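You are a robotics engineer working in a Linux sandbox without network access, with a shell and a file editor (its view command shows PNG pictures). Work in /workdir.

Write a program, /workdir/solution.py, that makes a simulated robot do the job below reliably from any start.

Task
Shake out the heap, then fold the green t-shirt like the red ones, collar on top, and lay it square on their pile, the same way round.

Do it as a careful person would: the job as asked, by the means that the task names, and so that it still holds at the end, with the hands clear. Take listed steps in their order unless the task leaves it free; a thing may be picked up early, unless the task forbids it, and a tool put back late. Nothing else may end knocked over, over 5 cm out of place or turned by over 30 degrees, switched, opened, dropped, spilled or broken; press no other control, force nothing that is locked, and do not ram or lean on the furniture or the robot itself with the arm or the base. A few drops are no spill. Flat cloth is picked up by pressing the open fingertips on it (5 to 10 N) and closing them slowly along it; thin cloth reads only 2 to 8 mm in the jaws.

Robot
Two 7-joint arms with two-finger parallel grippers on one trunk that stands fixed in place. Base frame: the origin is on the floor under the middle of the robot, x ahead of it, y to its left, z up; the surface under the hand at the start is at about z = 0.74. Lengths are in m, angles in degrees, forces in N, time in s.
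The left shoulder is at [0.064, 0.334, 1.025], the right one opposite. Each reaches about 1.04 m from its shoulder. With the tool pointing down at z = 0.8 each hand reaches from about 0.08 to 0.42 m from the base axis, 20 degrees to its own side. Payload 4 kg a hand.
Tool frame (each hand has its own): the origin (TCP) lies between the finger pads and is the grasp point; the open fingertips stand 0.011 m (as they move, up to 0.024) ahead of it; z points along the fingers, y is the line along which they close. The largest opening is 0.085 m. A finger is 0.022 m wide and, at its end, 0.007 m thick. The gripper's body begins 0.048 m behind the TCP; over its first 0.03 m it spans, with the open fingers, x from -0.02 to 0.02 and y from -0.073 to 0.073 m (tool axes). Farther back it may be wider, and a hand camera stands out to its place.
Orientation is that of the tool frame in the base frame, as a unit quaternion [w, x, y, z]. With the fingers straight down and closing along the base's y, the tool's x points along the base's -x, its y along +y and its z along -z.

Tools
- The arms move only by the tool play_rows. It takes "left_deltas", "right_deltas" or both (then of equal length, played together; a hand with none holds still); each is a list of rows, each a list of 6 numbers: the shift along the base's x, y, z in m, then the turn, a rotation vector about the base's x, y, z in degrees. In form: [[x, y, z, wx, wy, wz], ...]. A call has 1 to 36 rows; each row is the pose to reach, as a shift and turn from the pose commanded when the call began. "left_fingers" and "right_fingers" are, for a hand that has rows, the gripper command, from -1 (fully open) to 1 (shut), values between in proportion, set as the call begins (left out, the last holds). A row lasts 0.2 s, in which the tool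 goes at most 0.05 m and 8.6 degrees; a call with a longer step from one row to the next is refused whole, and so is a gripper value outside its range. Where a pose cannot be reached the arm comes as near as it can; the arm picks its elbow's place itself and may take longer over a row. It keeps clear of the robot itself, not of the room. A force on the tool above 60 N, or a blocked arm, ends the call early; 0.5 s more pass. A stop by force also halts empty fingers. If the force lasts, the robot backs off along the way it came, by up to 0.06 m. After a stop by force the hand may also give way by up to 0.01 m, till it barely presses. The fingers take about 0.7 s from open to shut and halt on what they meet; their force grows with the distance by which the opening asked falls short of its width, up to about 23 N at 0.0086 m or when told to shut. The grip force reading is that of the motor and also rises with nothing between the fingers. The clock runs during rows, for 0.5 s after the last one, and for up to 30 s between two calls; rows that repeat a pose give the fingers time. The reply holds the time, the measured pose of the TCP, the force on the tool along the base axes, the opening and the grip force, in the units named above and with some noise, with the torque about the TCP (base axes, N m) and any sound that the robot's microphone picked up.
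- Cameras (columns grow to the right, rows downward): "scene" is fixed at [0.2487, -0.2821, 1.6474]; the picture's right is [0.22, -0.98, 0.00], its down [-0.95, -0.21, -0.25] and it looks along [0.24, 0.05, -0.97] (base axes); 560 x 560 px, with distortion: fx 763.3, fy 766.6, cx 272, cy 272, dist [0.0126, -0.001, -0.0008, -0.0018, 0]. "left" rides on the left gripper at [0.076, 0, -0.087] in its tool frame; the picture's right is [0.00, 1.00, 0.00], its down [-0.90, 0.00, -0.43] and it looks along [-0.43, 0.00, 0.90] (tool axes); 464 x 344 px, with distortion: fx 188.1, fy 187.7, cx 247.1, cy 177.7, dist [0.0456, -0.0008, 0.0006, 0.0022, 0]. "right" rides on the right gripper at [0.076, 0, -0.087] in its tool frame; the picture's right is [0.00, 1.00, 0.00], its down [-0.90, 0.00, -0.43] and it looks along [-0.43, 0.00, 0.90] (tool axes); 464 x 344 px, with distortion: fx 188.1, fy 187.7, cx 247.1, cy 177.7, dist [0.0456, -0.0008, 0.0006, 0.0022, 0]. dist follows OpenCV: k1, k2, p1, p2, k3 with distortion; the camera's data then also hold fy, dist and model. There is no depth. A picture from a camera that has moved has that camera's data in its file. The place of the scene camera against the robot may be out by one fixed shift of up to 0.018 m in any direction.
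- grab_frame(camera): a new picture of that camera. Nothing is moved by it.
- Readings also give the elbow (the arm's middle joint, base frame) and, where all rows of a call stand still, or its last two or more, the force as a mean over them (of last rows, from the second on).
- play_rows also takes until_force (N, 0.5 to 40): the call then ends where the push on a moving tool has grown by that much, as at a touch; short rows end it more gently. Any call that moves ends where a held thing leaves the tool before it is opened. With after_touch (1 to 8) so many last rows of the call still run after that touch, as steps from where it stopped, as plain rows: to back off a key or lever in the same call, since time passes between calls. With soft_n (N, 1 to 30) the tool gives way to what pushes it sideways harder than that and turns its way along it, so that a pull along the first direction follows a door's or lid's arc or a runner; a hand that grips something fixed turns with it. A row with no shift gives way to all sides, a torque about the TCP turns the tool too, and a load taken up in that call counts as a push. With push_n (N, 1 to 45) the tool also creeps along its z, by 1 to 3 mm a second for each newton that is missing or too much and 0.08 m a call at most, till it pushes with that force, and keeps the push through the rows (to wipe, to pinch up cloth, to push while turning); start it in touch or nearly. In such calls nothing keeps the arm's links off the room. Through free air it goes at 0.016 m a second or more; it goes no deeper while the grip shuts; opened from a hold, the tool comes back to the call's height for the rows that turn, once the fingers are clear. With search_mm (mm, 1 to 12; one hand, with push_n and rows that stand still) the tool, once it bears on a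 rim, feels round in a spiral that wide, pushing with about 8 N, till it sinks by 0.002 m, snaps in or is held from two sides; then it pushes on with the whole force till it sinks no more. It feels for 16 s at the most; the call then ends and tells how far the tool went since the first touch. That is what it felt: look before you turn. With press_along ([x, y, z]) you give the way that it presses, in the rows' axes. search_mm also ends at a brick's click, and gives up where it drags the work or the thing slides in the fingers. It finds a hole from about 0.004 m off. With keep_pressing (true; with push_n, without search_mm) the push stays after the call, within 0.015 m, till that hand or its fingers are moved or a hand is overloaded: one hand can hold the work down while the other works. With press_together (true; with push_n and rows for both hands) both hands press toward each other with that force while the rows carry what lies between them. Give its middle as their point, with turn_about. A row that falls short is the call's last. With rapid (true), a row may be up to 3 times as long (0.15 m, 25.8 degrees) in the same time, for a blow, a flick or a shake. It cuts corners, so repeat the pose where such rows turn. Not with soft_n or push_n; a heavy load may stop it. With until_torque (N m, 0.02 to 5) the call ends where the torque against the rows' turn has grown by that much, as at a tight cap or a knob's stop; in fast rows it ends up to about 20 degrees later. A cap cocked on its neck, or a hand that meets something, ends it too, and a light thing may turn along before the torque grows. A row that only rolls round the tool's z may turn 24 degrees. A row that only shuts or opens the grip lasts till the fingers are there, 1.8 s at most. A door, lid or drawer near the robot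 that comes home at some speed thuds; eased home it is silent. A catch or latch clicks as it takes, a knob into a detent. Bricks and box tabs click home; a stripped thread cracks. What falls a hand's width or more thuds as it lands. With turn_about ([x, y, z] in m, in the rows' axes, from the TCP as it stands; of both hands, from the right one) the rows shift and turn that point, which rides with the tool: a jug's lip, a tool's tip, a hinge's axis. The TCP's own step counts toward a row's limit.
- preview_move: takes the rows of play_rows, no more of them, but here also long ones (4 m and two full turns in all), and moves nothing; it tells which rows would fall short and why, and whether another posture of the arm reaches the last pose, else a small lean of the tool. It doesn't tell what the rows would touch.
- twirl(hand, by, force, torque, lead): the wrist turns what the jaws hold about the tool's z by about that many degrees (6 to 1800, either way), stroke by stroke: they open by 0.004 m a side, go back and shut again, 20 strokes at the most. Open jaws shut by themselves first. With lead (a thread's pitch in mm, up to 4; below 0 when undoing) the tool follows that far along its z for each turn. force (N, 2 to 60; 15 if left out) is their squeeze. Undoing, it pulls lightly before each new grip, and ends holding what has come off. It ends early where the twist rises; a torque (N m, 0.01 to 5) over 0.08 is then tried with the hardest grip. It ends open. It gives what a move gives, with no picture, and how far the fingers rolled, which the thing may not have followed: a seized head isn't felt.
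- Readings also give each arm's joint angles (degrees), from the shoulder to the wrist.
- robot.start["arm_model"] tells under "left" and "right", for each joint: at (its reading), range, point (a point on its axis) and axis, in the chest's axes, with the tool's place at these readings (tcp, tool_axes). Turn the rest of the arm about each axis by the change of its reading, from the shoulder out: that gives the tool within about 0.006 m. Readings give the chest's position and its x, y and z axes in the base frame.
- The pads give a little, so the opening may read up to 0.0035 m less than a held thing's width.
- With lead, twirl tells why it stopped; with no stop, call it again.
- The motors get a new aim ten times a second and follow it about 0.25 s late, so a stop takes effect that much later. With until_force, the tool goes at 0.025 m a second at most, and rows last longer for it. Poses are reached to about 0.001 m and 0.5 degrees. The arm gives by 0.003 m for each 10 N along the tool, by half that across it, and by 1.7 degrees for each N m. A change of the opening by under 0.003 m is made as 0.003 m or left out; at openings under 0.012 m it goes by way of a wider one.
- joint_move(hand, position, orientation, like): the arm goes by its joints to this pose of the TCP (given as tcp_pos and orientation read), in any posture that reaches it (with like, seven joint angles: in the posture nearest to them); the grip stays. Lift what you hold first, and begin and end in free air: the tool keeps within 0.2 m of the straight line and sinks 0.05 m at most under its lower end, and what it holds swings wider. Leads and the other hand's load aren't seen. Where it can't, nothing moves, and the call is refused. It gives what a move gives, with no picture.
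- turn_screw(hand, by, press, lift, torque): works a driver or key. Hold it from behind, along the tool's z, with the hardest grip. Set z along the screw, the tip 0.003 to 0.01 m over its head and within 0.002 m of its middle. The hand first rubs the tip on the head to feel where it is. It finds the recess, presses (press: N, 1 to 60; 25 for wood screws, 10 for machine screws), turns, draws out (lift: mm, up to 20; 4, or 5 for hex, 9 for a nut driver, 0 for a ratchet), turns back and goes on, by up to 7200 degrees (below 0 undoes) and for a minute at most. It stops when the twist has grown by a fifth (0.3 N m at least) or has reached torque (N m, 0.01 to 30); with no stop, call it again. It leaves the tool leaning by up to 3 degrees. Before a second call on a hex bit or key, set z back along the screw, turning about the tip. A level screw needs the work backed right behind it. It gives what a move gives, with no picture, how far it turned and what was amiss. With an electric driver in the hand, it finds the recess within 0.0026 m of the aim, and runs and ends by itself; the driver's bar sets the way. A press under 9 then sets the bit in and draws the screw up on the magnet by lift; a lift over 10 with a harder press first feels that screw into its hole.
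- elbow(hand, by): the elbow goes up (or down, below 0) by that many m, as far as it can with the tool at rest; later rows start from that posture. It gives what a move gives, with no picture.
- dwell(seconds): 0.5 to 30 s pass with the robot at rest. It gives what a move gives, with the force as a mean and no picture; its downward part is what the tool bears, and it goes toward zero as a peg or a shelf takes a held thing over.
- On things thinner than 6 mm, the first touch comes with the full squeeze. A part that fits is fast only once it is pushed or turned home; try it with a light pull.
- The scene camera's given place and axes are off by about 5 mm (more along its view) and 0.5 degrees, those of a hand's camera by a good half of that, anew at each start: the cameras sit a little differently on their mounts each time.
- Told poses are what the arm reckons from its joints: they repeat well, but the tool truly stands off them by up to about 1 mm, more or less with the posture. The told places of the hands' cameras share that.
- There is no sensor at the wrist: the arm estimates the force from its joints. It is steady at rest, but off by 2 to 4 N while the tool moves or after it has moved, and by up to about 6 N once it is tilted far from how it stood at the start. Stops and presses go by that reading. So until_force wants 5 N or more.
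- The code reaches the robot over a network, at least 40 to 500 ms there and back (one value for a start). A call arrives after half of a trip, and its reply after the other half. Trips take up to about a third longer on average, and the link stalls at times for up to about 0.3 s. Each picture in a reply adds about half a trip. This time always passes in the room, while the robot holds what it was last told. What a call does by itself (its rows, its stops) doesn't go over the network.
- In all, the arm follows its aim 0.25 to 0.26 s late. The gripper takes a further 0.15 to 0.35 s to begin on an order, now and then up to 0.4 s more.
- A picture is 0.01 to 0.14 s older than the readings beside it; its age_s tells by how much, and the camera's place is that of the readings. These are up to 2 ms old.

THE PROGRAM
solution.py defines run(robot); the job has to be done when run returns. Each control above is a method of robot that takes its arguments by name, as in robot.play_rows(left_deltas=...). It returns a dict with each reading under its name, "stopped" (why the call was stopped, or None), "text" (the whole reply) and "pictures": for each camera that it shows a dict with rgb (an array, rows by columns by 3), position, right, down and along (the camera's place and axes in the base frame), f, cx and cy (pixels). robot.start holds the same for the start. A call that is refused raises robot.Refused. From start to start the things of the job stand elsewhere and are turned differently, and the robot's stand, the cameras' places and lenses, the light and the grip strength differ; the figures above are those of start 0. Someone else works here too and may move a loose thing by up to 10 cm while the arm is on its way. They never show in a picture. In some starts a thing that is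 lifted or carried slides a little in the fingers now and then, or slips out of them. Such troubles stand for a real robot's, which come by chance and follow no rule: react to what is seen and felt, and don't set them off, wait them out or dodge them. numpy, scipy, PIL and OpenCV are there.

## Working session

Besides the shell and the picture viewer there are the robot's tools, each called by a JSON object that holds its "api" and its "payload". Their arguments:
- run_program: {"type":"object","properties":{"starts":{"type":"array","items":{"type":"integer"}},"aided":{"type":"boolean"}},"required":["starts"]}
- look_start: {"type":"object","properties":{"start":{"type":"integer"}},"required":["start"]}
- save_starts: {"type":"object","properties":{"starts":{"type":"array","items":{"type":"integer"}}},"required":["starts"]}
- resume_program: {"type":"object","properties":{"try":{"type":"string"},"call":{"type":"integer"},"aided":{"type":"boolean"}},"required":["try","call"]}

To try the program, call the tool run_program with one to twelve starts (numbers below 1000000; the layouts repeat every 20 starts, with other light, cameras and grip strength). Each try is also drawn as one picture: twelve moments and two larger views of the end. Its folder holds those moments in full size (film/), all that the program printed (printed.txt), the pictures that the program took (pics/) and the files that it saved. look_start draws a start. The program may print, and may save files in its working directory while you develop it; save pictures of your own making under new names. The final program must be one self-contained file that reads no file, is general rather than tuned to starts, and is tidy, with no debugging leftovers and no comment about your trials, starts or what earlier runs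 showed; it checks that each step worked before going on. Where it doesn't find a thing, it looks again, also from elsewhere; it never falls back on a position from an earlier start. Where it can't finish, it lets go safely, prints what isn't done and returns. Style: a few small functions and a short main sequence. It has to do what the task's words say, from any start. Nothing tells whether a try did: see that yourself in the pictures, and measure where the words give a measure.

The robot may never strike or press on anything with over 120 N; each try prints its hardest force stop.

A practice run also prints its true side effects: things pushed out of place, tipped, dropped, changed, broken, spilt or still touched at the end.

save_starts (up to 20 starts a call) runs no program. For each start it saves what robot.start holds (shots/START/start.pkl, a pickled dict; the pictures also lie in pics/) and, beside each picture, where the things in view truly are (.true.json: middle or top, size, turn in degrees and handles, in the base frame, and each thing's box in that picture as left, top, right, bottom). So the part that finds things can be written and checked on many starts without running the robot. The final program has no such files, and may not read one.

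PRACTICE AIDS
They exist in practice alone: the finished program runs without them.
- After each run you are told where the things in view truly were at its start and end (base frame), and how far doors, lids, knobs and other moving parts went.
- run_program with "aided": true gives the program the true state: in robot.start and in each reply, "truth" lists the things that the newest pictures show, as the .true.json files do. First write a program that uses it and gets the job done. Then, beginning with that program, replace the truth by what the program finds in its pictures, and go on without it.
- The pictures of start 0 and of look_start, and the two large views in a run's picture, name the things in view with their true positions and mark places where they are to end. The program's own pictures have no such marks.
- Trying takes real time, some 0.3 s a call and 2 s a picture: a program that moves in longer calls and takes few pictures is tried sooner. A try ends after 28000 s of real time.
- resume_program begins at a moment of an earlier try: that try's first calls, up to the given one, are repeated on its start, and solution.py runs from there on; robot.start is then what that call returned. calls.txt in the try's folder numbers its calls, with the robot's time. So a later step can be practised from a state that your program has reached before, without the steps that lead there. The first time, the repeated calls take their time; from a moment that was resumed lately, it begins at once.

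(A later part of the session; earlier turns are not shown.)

{"api": "run_program", "payload": {"starts": [40,41,42,43,44,45,46,47,48,50,51,53], "aided": true}}

```text
start 40: the program ran to its end; ended at 421 s after 161 calls; force stops 0; side effects: none; picture: runs/024_start40/film.png
truly, at the start (base frame, m): green t-shirt middle [0.491, -0.403, 0.77], its own corners (two of the hem, then the upper outer ends) [[0.562, -0.395, 0.742], [0.507, -0.401, 0.741], [0.455, -0.301, 0.741], [0.551, -0.478, 0.741]], the middle of its top edge [0.405, -0.376, 0.744], 20% lying open; folded red t-shirt middle [0.497, -0.013, 0.771], turned -83.0 degrees; folded red t-shirt middle [0.509, -0.004, 0.75], turned -86.0 degrees; address label middle [0.408, 0.26, 0.815], turned -90.0 degrees; label feeder middle [0.451, 0.26, 0.777], turned -90.0 degrees
truly, at the end (base frame, m): green t-shirt middle [0.489, -0.009, 0.793], its own corners (two of the hem, then the upper outer ends) [[0.58, 0.021, 0.783], [0.603, -0.032, 0.783], [0.511, 0.01, 0.782], [0.498, -0.027, 0.79]], the middle of its top edge [0.599, 0.003, 0.79], 29% lying open; folded red t-shirt middle [0.497, -0.013, 0.771], turned -84.0 degrees; folded red t-shirt middle [0.509, -0.004, 0.75], turned -86.0 degrees; address label middle [0.408, 0.26, 0.815], turned -90.0 degrees
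truly, parts that move: red mailer right inner wall turns from 90 (shut) to 0 (open) degrees: 0 at the start, 0 to 0 on the way, 0 at the end; red mailer right wall top turns from 90 (shut) to 0 (open) degrees: 0 at the start, 0 to 0 on the way, 0 at the end; red mailer right outer wall turns from 90 (shut) to 0 (open) degrees: -0 at the start, -0 to -0 on the way, -0 at the end; red mailer right back ear turns from 90 (shut) to 0 (open) degrees: 0 at the start, 0 to 0 on the way, 0 at the end; red mailer right lid wing turns from 90 (shut) to 0 (open) degrees: 0 at the start, 0 to 0 on the way, 0 at the end; red mailer right front ear turns from 90 (shut) to 0 (open) degrees: -0 at the start, -0 to -0 on the way, -0 at the end
This attempt failed: the cloth is not in the fingers
Shaking out again: the shirt's loose end is out of reach

start 41: the program ran to its end; ended at 593 s after 231 calls; force stops 0; side effects: none; picture: runs/024_start41/film.png
truly, at the start (base frame, m): green t-shirt middle [0.491, -0.403, 0.77], its own corners (two of the hem, then the upper outer ends) [[0.562, -0.395, 0.742], [0.507, -0.401, 0.741], [0.455, -0.301, 0.741], [0.551, -0.478, 0.741]], the middle of its top edge [0.405, -0.376, 0.744], 20% lying open; folded red t-shirt middle [0.429, 0.011, 0.771], turned -70.0 degrees; folded red t-shirt middle [0.437, 0.021, 0.75], turned -73.0 degrees; address label middle [0.408, 0.26, 0.815], turned -90.0 degrees; label feeder middle [0.451, 0.26, 0.777], turned -90.0 degrees
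truly, at the end (base frame, m): green t-shirt middle [0.421, 0.014, 0.794], its own corners (two of the hem, then the upper outer ends) [[0.507, 0.056, 0.783], [0.508, 0.038, 0.783], [0.415, 0.031, 0.782], [0.439, 0.008, 0.799]], the middle of its top edge [0.531, 0.036, 0.792], 30% lying open; folded red t-shirt middle [0.429, 0.011, 0.771], turned -70.0 degrees; address label middle [0.408, 0.26, 0.815], turned -90.0 degrees; folded red t-shirt middle [0.437, 0.02, 0.75], turned -72.0 degrees
truly, parts that move: red mailer right inner wall turns from 90 (shut) to 0 (open) degrees: 0 at the start, 0 to 0 on the way, 0 at the end; red mailer right back ear turns from 90 (shut) to 0 (open) degrees: 0 at the start, 0 to 0 on the way, 0 at the end; red mailer right lid wing turns from 90 (shut) to 0 (open) degrees: 0 at the start, 0 to 0 on the way, 0 at the end; red mailer right wall top turns from 90 (shut) to 0 (open) degrees: 0 at the start, 0 to 0 on the way, 0 at the end; red mailer right outer wall turns from 90 (shut) to 0 (open) degrees: -0 at the start, -0 to -0 on the way, -0 at the end; red mailer right front ear turns from 90 (shut) to 0 (open) degrees: -0 at the start, -0 to -0 on the way, -0 at the end
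This attempt failed: the cloth is not in the fingers
Shaking out again: the shirt's loose end is out of reach
Shaking out again: the cloth is not in the fingers

start 42: the program ran to its end; ended at 409 s after 158 calls; force stops 0; side effects: none; picture: runs/024_start42/film.png
truly, at the start (base frame, m): green t-shirt middle [0.559, -0.327, 0.77], its own corners (two of the hem, then the upper outer ends) [[0.488, -0.335, 0.742], [0.543, -0.329, 0.741], [0.595, -0.429, 0.741], [0.499, -0.252, 0.741]], the middle of its top edge [0.645, -0.354, 0.744], 20% lying open; folded red t-shirt middle [0.489, 0.053, 0.771], turned -90.0 degrees; folded red t-shirt middle [0.499, 0.055, 0.75], turned -93.0 degrees; address label middle [0.458, 0.31, 0.815], turned -90.0 degrees
truly, at the end (base frame, m): green t-shirt middle [0.479, 0.056, 0.794], its own corners (two of the hem, then the upper outer ends) [[0.586, 0.107, 0.783], [0.586, 0.036, 0.783], [0.502, 0.096, 0.783], [0.503, 0.037, 0.797]], the middle of its top edge [0.588, 0.056, 0.793], 28% lying open; folded red t-shirt middle [0.488, 0.048, 0.771], turned -89.0 degrees; address label middle [0.458, 0.31, 0.815], turned -90.0 degrees; folded red t-shirt middle [0.498, 0.054, 0.75], turned -92.0 degrees
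truly, parts that move: red mailer right inner wall turns from 90 (shut) to 0 (open) degrees: 0 at the start, 0 to 0 on the way, 0 at the end; red mailer right lid wing turns from 90 (shut) to 0 (open) degrees: 0 at the start, 0 to 0 on the way, 0 at the end; red mailer right back ear turns from 90 (shut) to 0 (open) degrees: 0 at the start, 0 to 0 on the way, 0 at the end; red mailer right wall top turns from 90 (shut) to 0 (open) degrees: 0 at the start, 0 to 0 on the way, 0 at the end; red mailer right outer wall turns from 90 (shut) to 0 (open) degrees: -0 at the start, -0 to -0 on the way, -0 at the end; red mailer right front ear turns from 90 (shut) to 0 (open) degrees: -0 at the start, -0 to -0 on the way, -0 at the end
This attempt failed: the cloth is not in the fingers

start 43: the program ran to its end; ended at 640 s after 216 calls; force stops 0; side effects: none; picture: runs/024_start43/film.png
truly, at the start (base frame, m): green t-shirt middle [0.492, -0.302, 0.77], its own corners (two of the hem, then the upper outer ends) [[0.562, -0.294, 0.742], [0.507, -0.301, 0.741], [0.455, -0.201, 0.741], [0.551, -0.378, 0.741]], the middle of its top edge [0.405, -0.276, 0.744], 20% lying open; folded red t-shirt middle [0.46, 0.074, 0.771], turned -97.0 degrees; folded red t-shirt middle [0.47, 0.071, 0.75], turned -99.0 degrees; shirt basket middle [0.792, 0.06, 0.782], turned -81.0 degrees
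truly, at the end (base frame, m): green t-shirt middle [0.544, -0.47, 0.747], its own corners (two of the hem, then the upper outer ends) [[0.361, -0.295, 0.742], [0.346, -0.605, 0.741], [0.619, -0.716, 0.758], [0.655, -0.262, 0.76]], the middle of its top edge [0.541, -0.477, 0.747], 68% lying open; folded red t-shirt middle [0.46, 0.074, 0.771], turned -97.0 degrees; folded red t-shirt middle [0.47, 0.071, 0.75], turned -99.0 degrees
truly, parts that move: red mailer right inner wall turns from 90 (shut) to 0 (open) degrees: 0 at the start, 0 to 0 on the way, 0 at the end; red mailer right wall top turns from 90 (shut) to 0 (open) degrees: 0 at the start, 0 to 0 on the way, 0 at the end; red mailer right outer wall turns from 90 (shut) to 0 (open) degrees: -0 at the start, -0 to -0 on the way, -0 at the end; red mailer right back ear turns from 90 (shut) to 0 (open) degrees: 0 at the start, 0 to 0 on the way, 0 at the end; red mailer right front ear turns from 90 (shut) to 0 (open) degrees: -0 at the start, -0 to -0 on the way, -0 at the end; red mailer right lid wing turns from 90 (shut) to 0 (open) degrees: 0 at the start, 0 to 0 on the way, 0 at the end
This attempt failed: the cloth is not in the fingers
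Shaking out again: the shirt's loose end is out of reach

start 44: the program ran to its end; ended at 631 s after 226 calls; force stops 0; side effects: none; picture: runs/024_start44/film.png
truly, at the start (base frame, m): green t-shirt middle [0.609, -0.427, 0.77], its own corners (two of the hem, then the upper outer ends) [[0.539, -0.435, 0.742], [0.594, -0.429, 0.741], [0.645, -0.529, 0.741], [0.549, -0.352, 0.741]], the middle of its top edge [0.695, -0.454, 0.744], 20% lying open; folded red t-shirt middle [0.58, -0.047, 0.771], turned -62.0 degrees; address label middle [0.508, 0.21, 0.815], turned -90.0 degrees; folded red t-shirt middle [0.586, -0.043, 0.75], turned -64.0 degrees; label feeder middle [0.551, 0.21, 0.777], turned -90.0 degrees
truly, at the end (base frame, m): green t-shirt middle [0.554, -0.403, 0.753], its own corners (two of the hem, then the upper outer ends) [[0.488, -0.561, 0.752], [0.513, -0.569, 0.753], [0.537, -0.26, 0.742], [0.438, -0.402, 0.747]], the middle of its top edge [0.679, -0.324, 0.746], 51% lying open; address label middle [0.508, 0.21, 0.815], turned -90.0 degrees; label feeder middle [0.551, 0.21, 0.777], turned -90.0 degrees; folded red t-shirt middle [0.582, -0.05, 0.771], turned -62.0 degrees
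truly, parts that move: red mailer right inner wall turns from 90 (shut) to 0 (open) degrees: 0 at the start, 0 to 0 on the way, 0 at the end; red mailer right wall top turns from 90 (shut) to 0 (open) degrees: 0 at the start, 0 to 0 on the way, 0 at the end; red mailer right outer wall turns from 90 (shut) to 0 (open) degrees: -0 at the start, -0 to -0 on the way, -0 at the end; red mailer right front ear turns from 90 (shut) to 0 (open) degrees: -0 at the start, -0 to -0 on the way, -0 at the end; red mailer right back ear turns from 90 (shut) to 0 (open) degrees: 0 at the start, 0 to 0 on the way, 0 at the end; red mailer right lid wing turns from 90 (shut) to 0 (open) degrees: 0 at the start, 0 to 0 on the way, 0 at the end; red mailer front wall turns from 90 (shut) to 0 (open) degrees: 0 at the start, 0 to 0 on the way, 0 at the end
This attempt failed: injected
Shaking out again: the shirt's loose end is out of reach

start 45: the program ran to its end; ended at 631 s after 235 calls; force stops 0; side effects: none; picture: runs/024_start45/film.png
truly, at the start (base frame, m): green t-shirt middle [0.559, -0.277, 0.77], its own corners (two of the hem, then the upper outer ends) [[0.488, -0.285, 0.742], [0.543, -0.279, 0.741], [0.595, -0.379, 0.741], [0.499, -0.202, 0.741]], the middle of its top edge [0.645, -0.304, 0.744], 20% lying open; folded red t-shirt middle [0.485, 0.101, 0.771], turned -75.0 degrees; folded red t-shirt middle [0.495, 0.113, 0.75], turned -78.0 degrees; shirt basket middle [0.846, 0.075, 0.782], turned -80.0 degrees
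truly, at the end (base frame, m): green t-shirt middle [0.565, -0.513, 0.75], its own corners (two of the hem, then the upper outer ends) [[0.656, -0.263, 0.747], [0.503, -0.4, 0.747], [0.508, -0.712, 0.747], [0.423, -0.524, 0.747]], the middle of its top edge [0.62, -0.658, 0.766], 50% lying open; address label middle [0.458, 0.36, 0.815], turned -90.0 degrees; label feeder middle [0.501, 0.36, 0.777], turned -90.0 degrees; folded red t-shirt middle [0.485, 0.101, 0.771], turned -75.0 degrees; folded red t-shirt middle [0.495, 0.113, 0.75], turned -78.0 degrees
This attempt failed: the shirt would not lie flat

start 46: the program ran to its end; ended at 629 s after 243 calls; force stops 0; side effects: none; picture: runs/024_start46/film.png
truly, at the start (base frame, m): green t-shirt middle [0.609, -0.277, 0.77], its own corners (two of the hem, then the upper outer ends) [[0.538, -0.285, 0.742], [0.593, -0.279, 0.741], [0.645, -0.379, 0.741], [0.549, -0.202, 0.741]], the middle of its top edge [0.695, -0.304, 0.744], 20% lying open; folded red t-shirt middle [0.493, 0.029, 0.771], turned -65.0 degrees; folded red t-shirt middle [0.5, 0.035, 0.75], turned -68.0 degrees
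truly, at the end (base frame, m): green t-shirt middle [0.555, -0.478, 0.746], its own corners (two of the hem, then the upper outer ends) [[0.368, -0.303, 0.742], [0.342, -0.612, 0.753], [0.611, -0.719, 0.755], [0.682, -0.258, 0.745]], the middle of its top edge [0.574, -0.478, 0.746], 73% lying open; folded red t-shirt middle [0.493, 0.029, 0.771], turned -65.0 degrees; folded red t-shirt middle [0.5, 0.035, 0.75], turned -68.0 degrees
truly, parts that move: red mailer right inner wall turns from 90 (shut) to 0 (open) degrees: 0 at the start, 0 to 0 on the way, 0 at the end; red mailer right wall top turns from 90 (shut) to 0 (open) degrees: 0 at the start, 0 to 0 on the way, 0 at the end; red mailer right outer wall turns from 90 (shut) to 0 (open) degrees: -0 at the start, -0 to -0 on the way, -0 at the end
This attempt failed: the cloth is not in the fingers
Shaking out again: the shirt's loose end is out of reach

start 47: the program ran to its end; ended at 661 s after 248 calls; force stops 0; side effects: none; picture: runs/024_start47/film.png
truly, at the start (base frame, m): green t-shirt middle [0.491, -0.403, 0.77], its own corners (two of the hem, then the upper outer ends) [[0.562, -0.395, 0.742], [0.507, -0.401, 0.741], [0.455, -0.301, 0.741], [0.551, -0.478, 0.741]], the middle of its top edge [0.405, -0.376, 0.744], 20% lying open; folded red t-shirt middle [0.408, 0.059, 0.771], turned -96.0 degrees; folded red t-shirt middle [0.418, 0.056, 0.75], turned -98.0 degrees; address label middle [0.408, 0.26, 0.815], turned -90.0 degrees; label feeder middle [0.451, 0.26, 0.777], turned -90.0 degrees
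truly, at the end (base frame, m): green t-shirt middle [0.402, 0.057, 0.796], its own corners (two of the hem, then the upper outer ends) [[0.498, 0.069, 0.785], [0.495, 0.035, 0.785], [0.416, 0.069, 0.79], [0.414, 0.063, 0.799]], the middle of its top edge [0.514, 0.039, 0.788], 29% lying open; folded red t-shirt middle [0.408, 0.058, 0.771], turned -95.0 degrees; address label middle [0.408, 0.26, 0.815], turned -90.0 degrees; folded red t-shirt middle [0.418, 0.056, 0.75], turned -98.0 degrees
truly, parts that move: red mailer right inner wall turns from 90 (shut) to 0 (open) degrees: 0 at the start, 0 to 0 on the way, 0 at the end; red mailer right wall top turns from 90 (shut) to 0 (open) degrees: 0 at the start, 0 to 0 on the way, 0 at the end; red mailer right outer wall turns from 90 (shut) to 0 (open) degrees: -0 at the start, -0 to -0 on the way, -0 at the end; red mailer right front ear turns from 90 (shut) to 0 (open) degrees: -0 at the start, -0 to -0 on the way, -0 at the end; red mailer right back ear turns from 90 (shut) to 0 (open) degrees: 0 at the start, 0 to 0 on the way, 0 at the end; red mailer right lid wing turns from 90 (shut) to 0 (open) degrees: 0 at the start, 0 to 0 on the way, 0 at the end; red mailer front wall turns from 90 (shut) to 0 (open) degrees: 0 at the start, 0 to 0 on the way, 0 at the end; red mailer back wall turns from 90 (shut) to 0 (open) degrees: -0 at the start, -0 to -0 on the way, -0 at the end
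Shaking out again: the cloth is not in the fingers
Shaking out again: the shirt's loose end is out of reach
Shaking out again: the cloth is not in the fingers

start 48: the program ran to its end; ended at 390 s after 146 calls; force stops 0; side effects: none; picture: runs/024_start48/film.png
truly, at the start (base frame, m): green t-shirt middle [0.491, -0.303, 0.77], its own corners (two of the hem, then the upper outer ends) [[0.562, -0.295, 0.742], [0.507, -0.301, 0.741], [0.455, -0.201, 0.741], [0.551, -0.378, 0.741]], the middle of its top edge [0.405, -0.276, 0.744], 20% lying open; folded red t-shirt middle [0.435, 0.06, 0.771], turned -100.0 degrees; folded red t-shirt middle [0.445, 0.057, 0.75], turned -102.0 degrees
truly, at the end (base frame, m): green t-shirt middle [0.426, 0.061, 0.796], its own corners (two of the hem, then the upper outer ends) [[0.494, 0.054, 0.783], [0.522, 0.011, 0.783], [0.455, 0.086, 0.782], [0.445, 0.051, 0.792]], the middle of its top edge [0.537, 0.035, 0.784], 29% lying open; folded red t-shirt middle [0.435, 0.06, 0.771], turned -100.0 degrees; folded red t-shirt middle [0.445, 0.057, 0.75], turned -102.0 degrees
truly, parts that move: red mailer right inner wall turns from 90 (shut) to 0 (open) degrees: 0 at the start, 0 to 0 on the way, 0 at the end; red mailer right wall top turns from 90 (shut) to 0 (open) degrees: 0 at the start, 0 to 0 on the way, 0 at the end; red mailer right outer wall turns from 90 (shut) to 0 (open) degrees: -0 at the start, -0 to -0 on the way, -0 at the end; red mailer right back ear turns from 90 (shut) to 0 (open) degrees: 0 at the start, 0 to 0 on the way, 0 at the end; red mailer right front ear turns from 90 (shut) to 0 (open) degrees: -0 at the start, -0 to -0 on the way, -0 at the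 end; red mailer right lid wing turns from 90 (shut) to 0 (open) degrees: 0 at the start, 0 to 0 on the way, 0 at the end
Shaking out again: the cloth is not in the fingers

start 50: the program ran to its end; ended at 642 s after 248 calls; force stops 0; side effects: none; picture: runs/024_start50/film.png
truly, at the start (base frame, m): green t-shirt middle [0.509, -0.377, 0.77], its own corners (two of the hem, then the upper outer ends) [[0.438, -0.385, 0.742], [0.493, -0.379, 0.741], [0.545, -0.479, 0.741], [0.449, -0.302, 0.741]], the middle of its top edge [0.595, -0.404, 0.744], 20% lying open; folded red t-shirt middle [0.465, -0.105, 0.771], turned -99.0 degrees; folded red t-shirt middle [0.475, -0.108, 0.75], turned -102.0 degrees; address label middle [0.408, 0.26, 0.815], turned -90.0 degrees; label feeder middle [0.451, 0.26, 0.777], turned -90.0 degrees
truly, at the end (base frame, m): green t-shirt middle [0.505, -0.452, 0.746], its own corners (two of the hem, then the upper outer ends) [[0.313, -0.281, 0.755], [0.56, -0.235, 0.742], [0.764, -0.504, 0.742], [0.358, -0.604, 0.751]], the middle of its top edge [0.56, -0.557, 0.741], 80% lying open; label feeder middle [0.451, 0.26, 0.777], turned -90.0 degrees
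truly, parts that move: red mailer right inner wall turns from 90 (shut) to 0 (open) degrees: 0 at the start, 0 to 0 on the way, 0 at the end; red mailer right lid wing turns from 90 (shut) to 0 (open) degrees: 0 at the start, 0 to 0 on the way, 0 at the end; red mailer right wall top turns from 90 (shut) to 0 (open) degrees: 0 at the start, 0 to 0 on the way, 0 at the end; red mailer right outer wall turns from 90 (shut) to 0 (open) degrees: -0 at the start, -0 to -0 on the way, -0 at the end; red mailer right back ear turns from 90 (shut) to 0 (open) degrees: 0 at the start, 0 to 0 on the way, 0 at the end; red mailer right front ear turns from 90 (shut) to 0 (open) degrees: -0 at the start, -0 to -0 on the way, -0 at the end
This attempt failed: injected
Shaking out again: the shirt's loose end is out of reach

start 51: the program ran to its end; ended at 658 s after 226 calls; force stops 0; side effects: none; picture: runs/024_start51/film.png
truly, at the start (base frame, m): green t-shirt middle [0.492, -0.402, 0.77], its own corners (two of the hem, then the upper outer ends) [[0.562, -0.394, 0.742], [0.507, -0.401, 0.741], [0.455, -0.301, 0.741], [0.551, -0.478, 0.741]], the middle of its top edge [0.405, -0.376, 0.744], 20% lying open; folded red t-shirt middle [0.419, -0.084, 0.771], turned -69.0 degrees; folded red t-shirt middle [0.427, -0.076, 0.75], turned -72.0 degrees; address label middle [0.408, 0.26, 0.815], turned -90.0 degrees; label feeder middle [0.451, 0.26, 0.777], turned -90.0 degrees
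truly, at the end (base frame, m): green t-shirt middle [0.411, -0.083, 0.795], its own corners (two of the hem, then the upper outer ends) [[0.493, -0.02, 0.783], [0.5, -0.072, 0.783], [0.424, -0.041, 0.783], [0.431, -0.093, 0.798]], the middle of its top edge [0.515, -0.04, 0.787], 29% lying open; folded red t-shirt middle [0.419, -0.084, 0.771], turned -69.0 degrees; folded red t-shirt middle [0.427, -0.076, 0.75], turned -72.0 degrees
truly, parts that move: red mailer right inner wall turns from 90 (shut) to 0 (open) degrees: 0 at the start, 0 to 0 on the way, 0 at the end; red mailer right wall top turns from 90 (shut) to 0 (open) degrees: 0 at the start, 0 to 0 on the way, 0 at the end; red mailer right outer wall turns from 90 (shut) to 0 (open) degrees: -0 at the start, -0 to -0 on the way, -0 at the end; red mailer right back ear turns from 90 (shut) to 0 (open) degrees: 0 at the start, 0 to 0 on the way, 0 at the end; red mailer right lid wing turns from 90 (shut) to 0 (open) degrees: 0 at the start, 0 to 0 on the way, 0 at the end
Shaking out again: the cloth is not in the fingers

start 53: the program ran to its end; ended at 526 s after 181 calls; force stops 0; side effects: none; picture: runs/024_start53/film.png
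truly, at the start (base frame, m): green t-shirt middle [0.509, -0.327, 0.77], its own corners (two of the hem, then the upper outer ends) [[0.438, -0.335, 0.742], [0.493, -0.329, 0.741], [0.545, -0.429, 0.741], [0.449, -0.252, 0.741]], the middle of its top edge [0.595, -0.354, 0.744], 20% lying open; folded red t-shirt middle [0.406, 0.107, 0.771], turned -79.0 degrees; folded red t-shirt middle [0.416, 0.119, 0.75], turned -82.0 degrees; address label middle [0.408, 0.31, 0.815], turned -90.0 degrees; label feeder middle [0.451, 0.31, 0.777], turned -90.0 degrees
truly, at the end (base frame, m): green t-shirt middle [0.394, 0.103, 0.793], its own corners (two of the hem, then the upper outer ends) [[0.481, 0.158, 0.783], [0.506, 0.073, 0.783], [0.423, 0.134, 0.782], [0.403, 0.079, 0.787]], the middle of its top edge [0.504, 0.124, 0.786], 29% lying open; folded red t-shirt middle [0.406, 0.107, 0.771], turned -79.0 degrees; address label middle [0.408, 0.31, 0.815], turned -90.0 degrees; folded red t-shirt middle [0.416, 0.119, 0.75], turned -82.0 degrees
truly, parts that move: red mailer right lid wing turns from 90 (shut) to 0 (open) degrees: 0 at the start, 0 to 0 on the way, 0 at the end; red mailer right inner wall turns from 90 (shut) to 0 (open) degrees: 0 at the start, 0 to 0 on the way, 0 at the end; red mailer right wall top turns from 90 (shut) to 0 (open) degrees: 0 at the start, 0 to 0 on the way, 0 at the end; red mailer right back ear turns from 90 (shut) to 0 (open) degrees: 0 at the start, 0 to 0 on the way, 0 at the end; red mailer right outer wall turns from 90 (shut) to 0 (open) degrees: -0 at the start, -0 to -0 on the way, -0 at the end; red mailer right front ear turns from 90 (shut) to 0 (open) degrees: -0 at the start, -0 to -0 on the way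, -0 at the end; red mailer front wall turns from 90 (shut) to 0 (open) degrees: 0 at the start, 0 to 0 on the way, 0 at the end; red mailer back wall turns from 90 (shut) to 0 (open) degrees: -0 at the start, -0 to -0 on the way, -0 at the end
This attempt failed: injected
```

```bash
cd /workdir; for n in 40 41 42 43 44 45 46 47 48 50 51 53; do echo "== $n"; grep -E "^(fit|strip|FAULT|MISHAP|result|neat|  lower|  move)" runs/024_start$n/log.txt | sed -E 's/fit m/m/; s/ spreads / s/; s/\[.*\] (-?[0-9]+)$/h\1/; s/([0-9]\.[0-9]{2})[0-9]+/\1/g' | cut -c1-100 | paste -sd'|' ; done
```

```text
== 40
m0.16 o0.02 a0.02 top 0.01 hem 0.00 up 0 s0 h58|strip 0.42 0.89|m0.54 o0.03 a0.10 top 0.00 hem 0.94 up 1 s0 h175|m0.71 o0.01 a0.13 top 0.94 hem 0.93 up 1 s1 h188|FAULT ('hung', ('left',))|MISHAP end the cloth is not in the fingers|m0.15 o0.01 a0.02 top 0.00 hem 0.00 up 0 s0 h81|strip 0.25 1.03|strip 0.27 0.94|MISHAP the shirt's loose end is out of reach|m0.32 o0.00 a0.05 top 0.00 hem 0.00 up 0 s0 h198|strip 0.42 0.84|m0.51 o0.01 a0.09 top 0.95 hem 0.00 up 0 s0 h34|m0.51 o0.04 a0.10 top 0.00 hem 0.93 up 0 s0 h179|m0.74 o0.02 a0.13 top 0.97 hem 0.96 up 1 s1 h190|result [-11.  63.   5. 101.] print 1076 bare False|result [-4. 22.  4. 49.] print 974 bare False|result [-3.  2.  4.  7.] print 1054 bare False|neat size [0.75 9.43] sticks [ 8.  2. 12.  3.] print -3.33
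== 41
m0.16 o0.02 a0.02 top 0.01 hem 0.00 up 0 s0 h56|strip 0.44 0.79|m0.51 o0.02 a0.09 top 0.92 hem 0.00 up 0 s0 h35|m0.52 o0.02 a0.10 top 0.00 hem 0.86 up 1 s0 h178|m0.70 o0.02 a0.13 top 0.86 hem 0.93 up 1 s1 h191|FAULT ('hung', ('right',))|MISHAP end the cloth is not in the fingers|m0.16 o0.05 a0.02 top 0.02 hem 0.00 up 0 s0 h57|strip 0.19 1.04|strip 0.20 0.97|MISHAP the shirt's loose end is out of reach|m0.17 o0.03 a0.03 top 0.40 hem 0.00 up 0 s0 h34|MISHAP the cloth is not in the fingers|m0.16 o0.01 a0.03 top 0.00 hem 0.00 up 0 s0 h331|strip 0.41 0.85|m0.44 o0.01 a0.09 top 0.79 hem 0.00 up 1 s0 h40|m0.50 o0.02 a0.10 top 0.00 hem 0.85 up 0 s0 h179|m0.69 o0.02 a0.13 top 0.93 hem 0.88 up 0 s1 h193|strip 0.36 0.91|m0.29 o0.07 a0.05 top 0.00 hem 0.00 up 0 s0 h205|m0.59 o0.00 a0.12 top 0.42 hem 0.95 up 0 s0 h87|m0.91 o0.01 a0.13 top 0.92 hem 0.93 up 1 s1 h190|result [-9. 50.  0. 99.] print 1143 bare False|result [-12.  21.  -1.  66.] print 889 bare False|result [-10.   6.  -1.   8.] print 1013 bare False|neat size [-11.51  13.65] sticks [5. 2. 4. 4.] print -8.96
== 42
m0.16 o0.03 a0.02 top 0.01 hem 0.00 up 0 s0 h240|strip 0.44 0.84|m0.49 o0.02 a0.09 top 0.94 hem 0.00 up 0 s0 h33|m0.53 o0.02 a0.10 top 0.00 hem 0.93 up 0 s0 h181|m0.73 o0.02 a0.13 top 0.94 hem 0.93 up 1 s1 h191|FAULT ('hung', ('left', 'right'))|MISHAP end the cloth is not in the fingers|m0.13 o0.01 a0.02 top 0.00 hem 0.00 up 0 s0 h202|strip 0.40 0.87|m0.44 o0.02 a0.09 top 0.90 hem 0.00 up 0 s0 h33|m0.52 o0.02 a0.09 top 0.00 hem 0.94 up 0 s0 h175|m0.73 o0.01 a0.13 top 0.93 hem 0.94 up 1 s1 h193|result [-8. 55. -4. 96.] print 1098 bare False|result [-8. 21. -4. 74.] print 1064 bare False|result [-2. -1. -2. 10.] print 1056 bare False|neat size [-3.  9.] sticks [ 6.  0. 12.  4.] print -3.00
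== 43
m0.16 o0.03 a0.02 top 0.23 hem 0.00 up 0 s0 h261|strip 0.42 0.84|m0.50 o0.01 a0.08 top 0.94 hem 0.00 up 0 s0 h35|m0.51 o0.04 a0.10 top 0.00 hem 0.94 up 0 s0 h180|m0.72 o0.03 a0.13 top 0.93 hem 0.89 up 1 s1 h188|result [ -7.  61.   3. 100.] print 1165 bare False|FAULT ('up-1', ('left',))|MISHAP end the cloth is not in the fingers|m0.14 o0.01 a0.02 top 0.00 hem 0.00 up 0 s0 h232|strip 0.22 1.01|strip 0.23 0.95|MISHAP the shirt's loose end is out of reach|m0.19 o0.02 a0.03 top 0.36 hem 0.00 up 0 s0 h336|strip 0.32 0.93|strip 0.32 0.89|m0.36 o0.01 a0.06 top 0.81 hem 0.00 up 1 s0 h289|m0.37 o0.02 a0.09 top 0.00 hem 0.61 up 0 s0 h270|m0.35 o0.03 a0.07 top 0.40 hem 0.00 up 0 s0 h289|m0.34 o0.06 a0.07 top 0.00 hem 0.82 up 0 s0 h273|m0.35 o0.00 a0.10 top 0.00 hem 0.22 up 0 s1 h95|strip 0.40 0.83|m0.37 o0.01 a0.08 top 0.62 hem 0.00 up 0 s0 h311|m0.52 o0.01 a0.10 top 0.00 hem 0.95 up 0 s0 h176
== 44
m0.16 o0.02 a0.02 top 0.01 hem 0.00 up 0 s0 h235|strip 0.44 0.86|m0.53 o0.01 a0.09 top 0.00 hem 0.77 up 0 s0 h176|m0.67 o0.00 a0.12 top 0.83 hem 0.81 up 1 s1 h191|result [-12.  64.  -3.  93.] print 1096 bare False|result [-11.  18.  -2.  67.] print 923 bare False|result [-8.  3. -6. -2.] print 955 bare False|FAULT ('see23', ())|MISHAP end injected|  lower stopped in row 4 (left hand): the force on the tool changed by as much as was asked; the com|m0.17 o0.04 a0.02 top 0.01 hem 0.00 up 0 s0 h86|strip 0.11 1.09|MISHAP the shirt's loose end is out of reach|m0.17 o0.02 a0.03 top 0.02 hem 0.00 up 0 s0 h137|strip 0.38 0.86|m0.34 o0.05 a0.08 top 0.82 hem 0.00 up 0 s0 h297|m0.38 o0.05 a0.08 top 0.00 hem 0.71 up 0 s0 h268|m0.39 o0.01 a0.10 top 0.00 hem 0.28 up 1 s1 h103|m0.58 o0.00 a0.12 top 0.93 hem 0.40 up 1 s2 h191|m0.62 o0.00 a0.12 top 0.94 hem 0.55 up 1 s3 h186|strip 0.39 0.87|  move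 ['left'] speed 2.2 miss 0.01 None [[64.3, 62.0, -5.1, 47.0, 14.1, 33.7, -14.3]] |  move ['left'] speed 1.0 miss 0.01 None [[64.3, 63.4, -5.2, 47.6, 14.0, 33.6, -14.3]] |m0.22 o0.06 a0.03 top 0.04 hem 0.00 up 0 s0 h100|m0.31 o0.09 a0.05 top 0.17 hem 0.00 up 0 s0 h293|m0.36 o0.00 a0.10 top 0.00 hem 0.36 up 0 s0 h193|m0.25 o0.01 a0.07 top 0.00 hem 0.00 up 0 s0 h265
== 45
m0.16 o0.01 a0.02 top 0.00 hem 0.00 up 0 s0 h8|strip 0.38 0.87|m0.21 o0.02 a0.04 top 0.51 hem 0.00 up 0 s0 h56|m0.22 o0.01 a0.04 top 0.00 hem 0.00 up 0 s0 h268|m0.23 o0.03 a0.04 top 0.00 hem 0.00 up 0 s0 h69|m0.35 o0.04 a0.10 top 0.42 hem 0.03 up 0 s0 h71|m0.28 o0.04 a0.06 top 0.01 hem 0.00 up 0 s0 h233|m0.51 o0.01 a0.11 top 0.88 hem 0.42 up 1 s0 h256|m0.40 o0.01 a0.08 top 0.29 hem 0.37 up 0 s0 h244|m0.24 o0.03 a0.06 top 0.00 hem 0.00 up 0 s0 h261|m0.23 o0.06 a0.05 top 0.05 hem 0.00 up 0 s0 h237|m0.24 o0.03 a0.05 top 0.03 hem 0.00 up 0 s0 h52|m0.23 o0.05 a0.05 top 0.02 hem 0.00 up 0 s0 h63|m0.23 o0.03 a0.04 top 0.07 hem 0.00 up 0 s0 h243|m0.22 o0.01 a0.05 top 0.19 hem 0.00 up 0 s0 h153|MISHAP end the shirt would not lie flat|m0.23 o0.04 a0.04 top 0.00 hem 0.00 up 0 s0 h243|strip 0.30 0.93|strip 0.32 0.86|m0.30 o0.01 a0.06 top 0.00 hem 0.00 up 0 s0 h113|m0.30 o0.02 a0.08 top 0.03 hem 0.00 up 0 s0 h106|m0.29 o0.12 a0.07 top 0.00 hem 0.00 up 0 s0 h119
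== 46
m0.17 o0.00 a0.02 top 0.00 hem 0.00 up 0 s0 h366|strip 0.46 0.86|m0.54 o0.01 a0.09 top 0.94 hem 0.00 up 0 s0 h33|m0.56 o0.01 a0.10 top 0.00 hem 0.97 up 0 s0 h177|m0.73 o0.01 a0.13 top 0.93 hem 0.95 up 1 s1 h192|result [-7. 65. -3. 84.] print 1082 bare False|result [-3. 20. -8. 53.] print 920 bare False|FAULT ('up1', ('left',))|MISHAP end the cloth is not in the fingers|  lower stopped in row 4 (left hand): the force on the tool changed by as much as was asked; the com|m0.15 o0.01 a0.01 top 0.01 hem 0.00 up 0 s0 h252|strip 0.19 1.03|strip 0.19 0.98|MISHAP the shirt's loose end is out of reach|m0.20 o0.03 a0.02 top 0.17 hem 0.00 up 0 s0 h118|strip 0.40 0.88|m0.43 o0.01 a0.08 top 0.92 hem 0.00 up 1 s0 h43|m0.51 o0.02 a0.10 top 0.00 hem 0.72 up 0 s0 h179|m0.63 o0.01 a0.12 top 0.84 hem 0.66 up 0 s1 h196|strip 0.35 0.90|m0.32 o0.01 a0.06 top 0.00 hem 0.00 up 0 s0 h210|m0.36 o0.04 a0.08 top 0.00 hem 0.64 up 0 s0 h94|  move ['left', 'right'] speed 2.2 miss 0.01 None [[67.5, 58.1, -14.3, 49.8, 31.0, 61.0, -58.6], [-1|  move ['left', 'right'] speed 1.0 miss 0.01 None [[67.6, 58.2, -14.2, 49.6, 31.0, 61.0, -58.6], [-1|m0.40 o0.03 a0.09 top 0.00 hem 0.86 up 0 s1 h194|strip 0.42 0.82|m0.42 o0.01 a0.08 top 0.86 hem 0.00 up 0 s0 h309|m0.52 o0.01 a0.10 top 0.00 hem 0.96 up 1 s0 h174
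== 47
m0.16 o0.02 a0.02 top 0.01 hem 0.00 up 0 s0 h56|strip 0.42 0.81|FAULT ('hang43', ('right',))|MISHAP the cloth is not in the fingers|m0.16 o0.02 a0.02 top 0.00 hem 0.00 up 0 s0 h332|strip 0.22 1.04|strip 0.23 0.97|MISHAP the shirt's loose end is out of reach|m0.24 o0.04 a0.04 top 0.00 hem 0.00 up 0 s0 h329|MISHAP the cloth is not in the fingers|m0.24 o0.04 a0.04 top 0.00 hem 0.00 up 0 s0 h329|strip 0.37 0.92|strip 0.37 0.85|m0.26 o0.02 a0.04 top 0.44 hem 0.00 up 0 s0 h-3|m0.20 o0.01 a0.05 top 0.47 hem 0.00 up 0 s0 h270|m0.35 o0.02 a0.08 top 0.78 hem 0.00 up 0 s0 h100|m0.30 o0.01 a0.08 top 0.82 hem 0.00 up 1 s0 h52|m0.37 o0.00 a0.08 top 0.80 hem 0.09 up 0 s0 h73|m0.34 o0.01 a0.08 top 0.91 hem 0.01 up 1 s0 h50|m0.48 o0.01 a0.09 top 0.00 hem 0.94 up 0 s0 h179|m0.74 o0.00 a0.13 top 0.91 hem 0.94 up 0 s1 h191|strip 0.41 0.87|m0.36 o0.01 a0.06 top 0.00 hem 0.59 up 0 s0 h127|m0.79 o0.02 a0.13 top 0.95 hem 0.85 up 1 s1 h186|result [-13.  63.  -2.  70.] print 1077 bare False|result [-7. 25. -3. 66.] print 943 bare False|result [-3. 10. -2.  2.] print 1096 bare False|neat size [-4.28 12.39] sticks [6. 5. 7. 5.] print -3.48
== 48
m0.15 o0.03 a0.02 top 0.00 hem 0.00 up 0 s0 h57|strip 0.42 0.83|m0.48 o0.02 a0.09 top 0.89 hem 0.00 up 0 s0 h34|m0.50 o0.02 a0.10 top 0.00 hem 0.74 up 1 s0 h181|FAULT ('hang48', ('left',))|MISHAP the cloth is not in the fingers|m0.20 o0.03 a0.02 top 0.00 hem 0.00 up 0 s0 h323|strip 0.43 0.85|m0.48 o0.00 a0.09 top 0.89 hem 0.00 up 0 s0 h315|m0.57 o0.01 a0.10 top 0.00 hem 0.97 up 1 s0 h176|m0.73 o0.02 a0.13 top 0.93 hem 0.96 up 1 s1 h190|result [-10.  64.   7.  96.] print 1132 bare False|result [-3. 22.  4. 58.] print 997 bare False|result [-0.  7.  2.  3.] print 1130 bare False|neat size [2.14 9.92] sticks [ 7.  3. 13.  4.] print -6.74
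== 50
m0.16 o0.03 a0.02 top 0.00 hem 0.00 up 0 s0 h238|strip 0.45 0.84|m0.56 o0.01 a0.10 top 0.00 hem 0.91 up 0 s0 h175|m0.71 o0.01 a0.13 top 0.92 hem 0.92 up 1 s1 h190|result [ -8.  56.   5. 106.] print 1148 bare False|result [-10.  22.   3.  80.] print 1024 bare False|result [-4.  7.  0.  9.] print 1058 bare False|FAULT ('see23', ())|MISHAP end injected|m0.15 o0.01 a0.01 top 0.00 hem 0.00 up 0 s0 h189|strip 0.25 1.00|strip 0.25 0.94|MISHAP the shirt's loose end is out of reach|m0.21 o0.00 a0.03 top 0.57 hem 0.00 up 0 s0 h190|strip 0.39 0.87|m0.44 o0.01 a0.09 top 0.91 hem 0.00 up 1 s0 h40|m0.50 o0.01 a0.09 top 0.00 hem 0.76 up 0 s0 h180|m0.71 o0.03 a0.13 top 0.94 hem 0.65 up 0 s1 h196|strip 0.40 0.84|m0.38 o0.04 a0.06 top 0.90 hem 0.00 up 0 s0 h49|m0.41 o0.02 a0.09 top 0.00 hem 0.67 up 0 s0 h272|m0.30 o0.02 a0.05 top 0.00 hem 0.00 up 0 s0 h221|m0.31 o0.01 a0.05 top 0.00 hem 0.00 up 0 s0 h-4|m0.29 o0.03 a0.05 top 0.00 hem 0.00 up 0 s0 h115|m0.35 o0.08 a0.09 top 0.00 hem 0.65 up 0 s0 h178|m0.58 o0.00 a0.11 top 0.01 hem 0.75 up 0 s1 h104
== 51
m0.16 o0.02 a0.02 top 0.01 hem 0.00 up 0 s0 h55|FAULT ('draw', ('right',))|MISHAP the cloth is not in the fingers|m0.16 o0.02 a0.02 top 0.18 hem 0.00 up 0 s0 h209|strip 0.40 0.92|strip 0.41 0.86|m0.24 o0.01 a0.07 top 0.72 hem 0.00 up 0 s0 h29|m0.29 o0.05 a0.05 top 0.21 hem 0.00 up 0 s0 h73|m0.25 o0.01 a0.06 top 0.26 hem 0.00 up 0 s0 h108|m0.40 o0.02 a0.10 top 0.54 hem 0.12 up 0 s0 h105|m0.28 o0.01 a0.07 top 0.67 hem 0.00 up 0 s0 h31|m0.30 o0.00 a0.09 top 0.76 hem 0.00 up 1 s0 h73|m0.38 o0.02 a0.08 top 0.87 hem 0.00 up 1 s0 h49|m0.50 o0.03 a0.10 top 0.00 hem 0.78 up 0 s0 h176|m0.64 o0.02 a0.12 top 0.93 hem 0.48 up 0 s1 h196|strip 0.41 0.87|m0.48 o0.02 a0.08 top 0.91 hem 0.00 up 0 s0 h47|m0.41 o0.01 a0.09 top 0.00 hem 0.62 up 1 s0 h179|m0.69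 o0.01 a0.12 top 0.90 hem 0.92 up 1 s1 h194|result [-12.  55.   5.  95.] print 1065 bare False|result [-11.  15.   4.  79.] print 1000 bare False|result [-5. -3. -2.  6.] print 933 bare False|neat size [-6.86  3.04] sticks [8. 2. 8. 4.] print 5.74
== 53
m0.17 o0.03 a0.02 top 0.22 hem 0.00 up 0 s0 h81|strip 0.44 0.91|m0.55 o0.01 a0.10 top 0.93 hem 0.00 up 0 s0 h35|m0.52 o0.02 a0.10 top 0.00 hem 0.91 up 0 s0 h179|m0.73 o0.03 a0.13 top 0.94 hem 0.93 up 1 s1 h190|result [-9. 77.  2. 72.] print 1115 bare False|result [-5. 26. -3. 56.] print 984 bare False|result [ 3. 11. -3.  8.] print 1087 bare False|FAULT ('see23', ())|MISHAP end injected|m0.14 o0.02 a0.01 top 0.00 hem 0.00 up 0 s0 h226|strip 0.39 0.86|m0.21 o0.02 a0.03 top 0.47 hem 0.00 up 0 s0 h5|m0.33 o0.01 a0.07 top 0.00 hem 0.50 up 0 s0 h146|m0.74 o0.01 a0.13 top 0.94 hem 0.79 up 1 s1 h186|result [-9. 72. -1. 84.] print 1076 bare False|result [-1. 23. -1. 67.] print 959 bare False|result [ 5.  9. -1.  2.] print 1018 bare False|neat size [ 3.55 10.99] sticks [10.  3. 13.  2.] print -3.36
```

```bash
cd /workdir; cat dev/tv.py dev/mont.py dev/lg.sh
```

```text
import sys,cv2,numpy as np,glob,os,re
# tv.py scale run starts(comma) [filters]; keeps the last of consecutive survey pictures
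sc=float(sys.argv[1]); rows=[]; E=lambda k,v:int(os.environ.get(k,v))
for n in sys.argv[3].split(','):
    d='/workdir/runs/%s_start%s'%(sys.argv[2],n); fs=sorted(glob.glob(d+'/v[0-9]*.png'))
    L=[l for l in open(d+'/log.txt') if not l.startswith('   truth') and not l.startswith('  move')]
    drop={a.split()[1] for a,b in zip(L,L[1:]) if a.startswith('view') and b.startswith('view') and a.split()[1][4:]==b.split()[1][4:]}
    fs=[f for f in fs if os.path.basename(f) not in drop and (len(sys.argv)<5 or any(k in os.path.basename(f) for k in sys.argv[4:]))]
    fs=fs[E('FROM',0):E('TO',99)]; ims=[]
    for f in fs:
        m=cv2.imread(f)[E('R0',120):E('R1',430),E('C0',285):E('C1',605)]; m=cv2.resize(m,None,fx=sc,fy=sc,interpolation=cv2.INTER_AREA if sc<1 else cv2.INTER_CUBIC)
        cv2.putText(m,n+' '+os.path.basename(f)[:-4],(3,14),0,0.45,(255,0,0),1); ims.append(m)
    if ims: rows.append(ims)
cols=E('COLS',0)
if cols:
    a=sum(rows,[]); rows=[a[i:i+cols] for i in range(0,len(a),cols)]
n=max(map(len,rows)); cv2.imwrite('/tmp/a.png',np.vstack([np.hstack(r+[np.zeros_like(r[0])]*(n-len(r))) for r in rows]))
import sys,cv2,numpy as np,glob,os
def mont(files,out,cols=4,w=464):
    ims=[]
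    for f in files:
        m=cv2.imread(f); s=min(w/m.shape[1],(w*344/464)/m.shape[0]) if not os.environ.get('SQ') else min(w/m.shape[1],w/m.shape[0])
        m=cv2.resize(m,None,fx=s,fy=s,interpolation=cv2.INTER_AREA if s<1 else cv2.INTER_CUBIC)
        c=np.zeros((int(w*344/464)+1 if not os.environ.get('SQ') else w+1,w+1,3),np.uint8); c[:m.shape[0],:m.shape[1]]=m
        p=f.split('/'); run=[x for x in p if 'start' in x]
        cv2.putText(c,(run[0] if run else '')+' '+p[-1][:-4],(3,14),0,0.45,(255,0,0),1); ims.append(c)
    while len(ims)%cols: ims.append(np.zeros_like(ims[0]))
    cv2.imwrite(out,np.vstack([np.hstack(ims[i:i+cols]) for i in range(0,len(ims),cols)]))
if __name__=='__main__':
    mont([f for f in sys.argv[3:] if '/000_' not in f],'/tmp/a.png',int(sys.argv[1]),int(sys.argv[2]))
grep -v "^   truth\|^pressed\|^view\|^down\|^end" runs/$1*/log.txt | sed -E 's/\| ([lr]) \[[^]]*\] gap/\1/g; s/ F \[[^]]*\]//g; s/ real=[0-9]*//' | cut -c1-230
```

```bash
cd /workdir; COLS=6 python dev/tv.py 0.72 024 45
```

```text
(no output)
```

View /tmp/a.png

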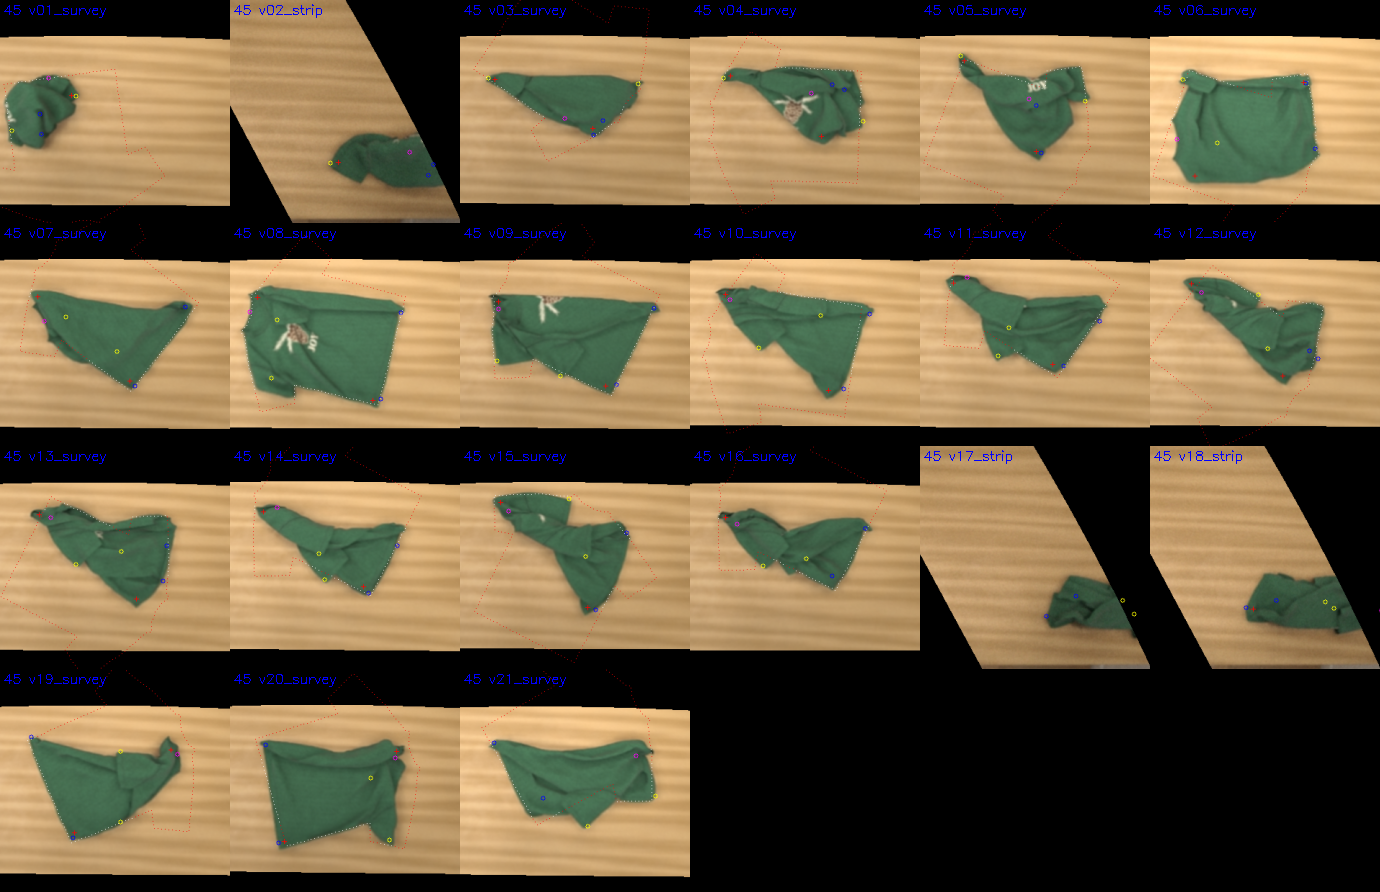

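```bash
cd /workdir; FROM=6 COLS=7 python dev/tv.py 0.62 024 43,44,46 survey; cp /tmp/a.png /tmp/b.png;  COLS=7 FROM=1 python dev/tv.py 0.62 024 47,50,51 survey
```

```text
(no output)
```

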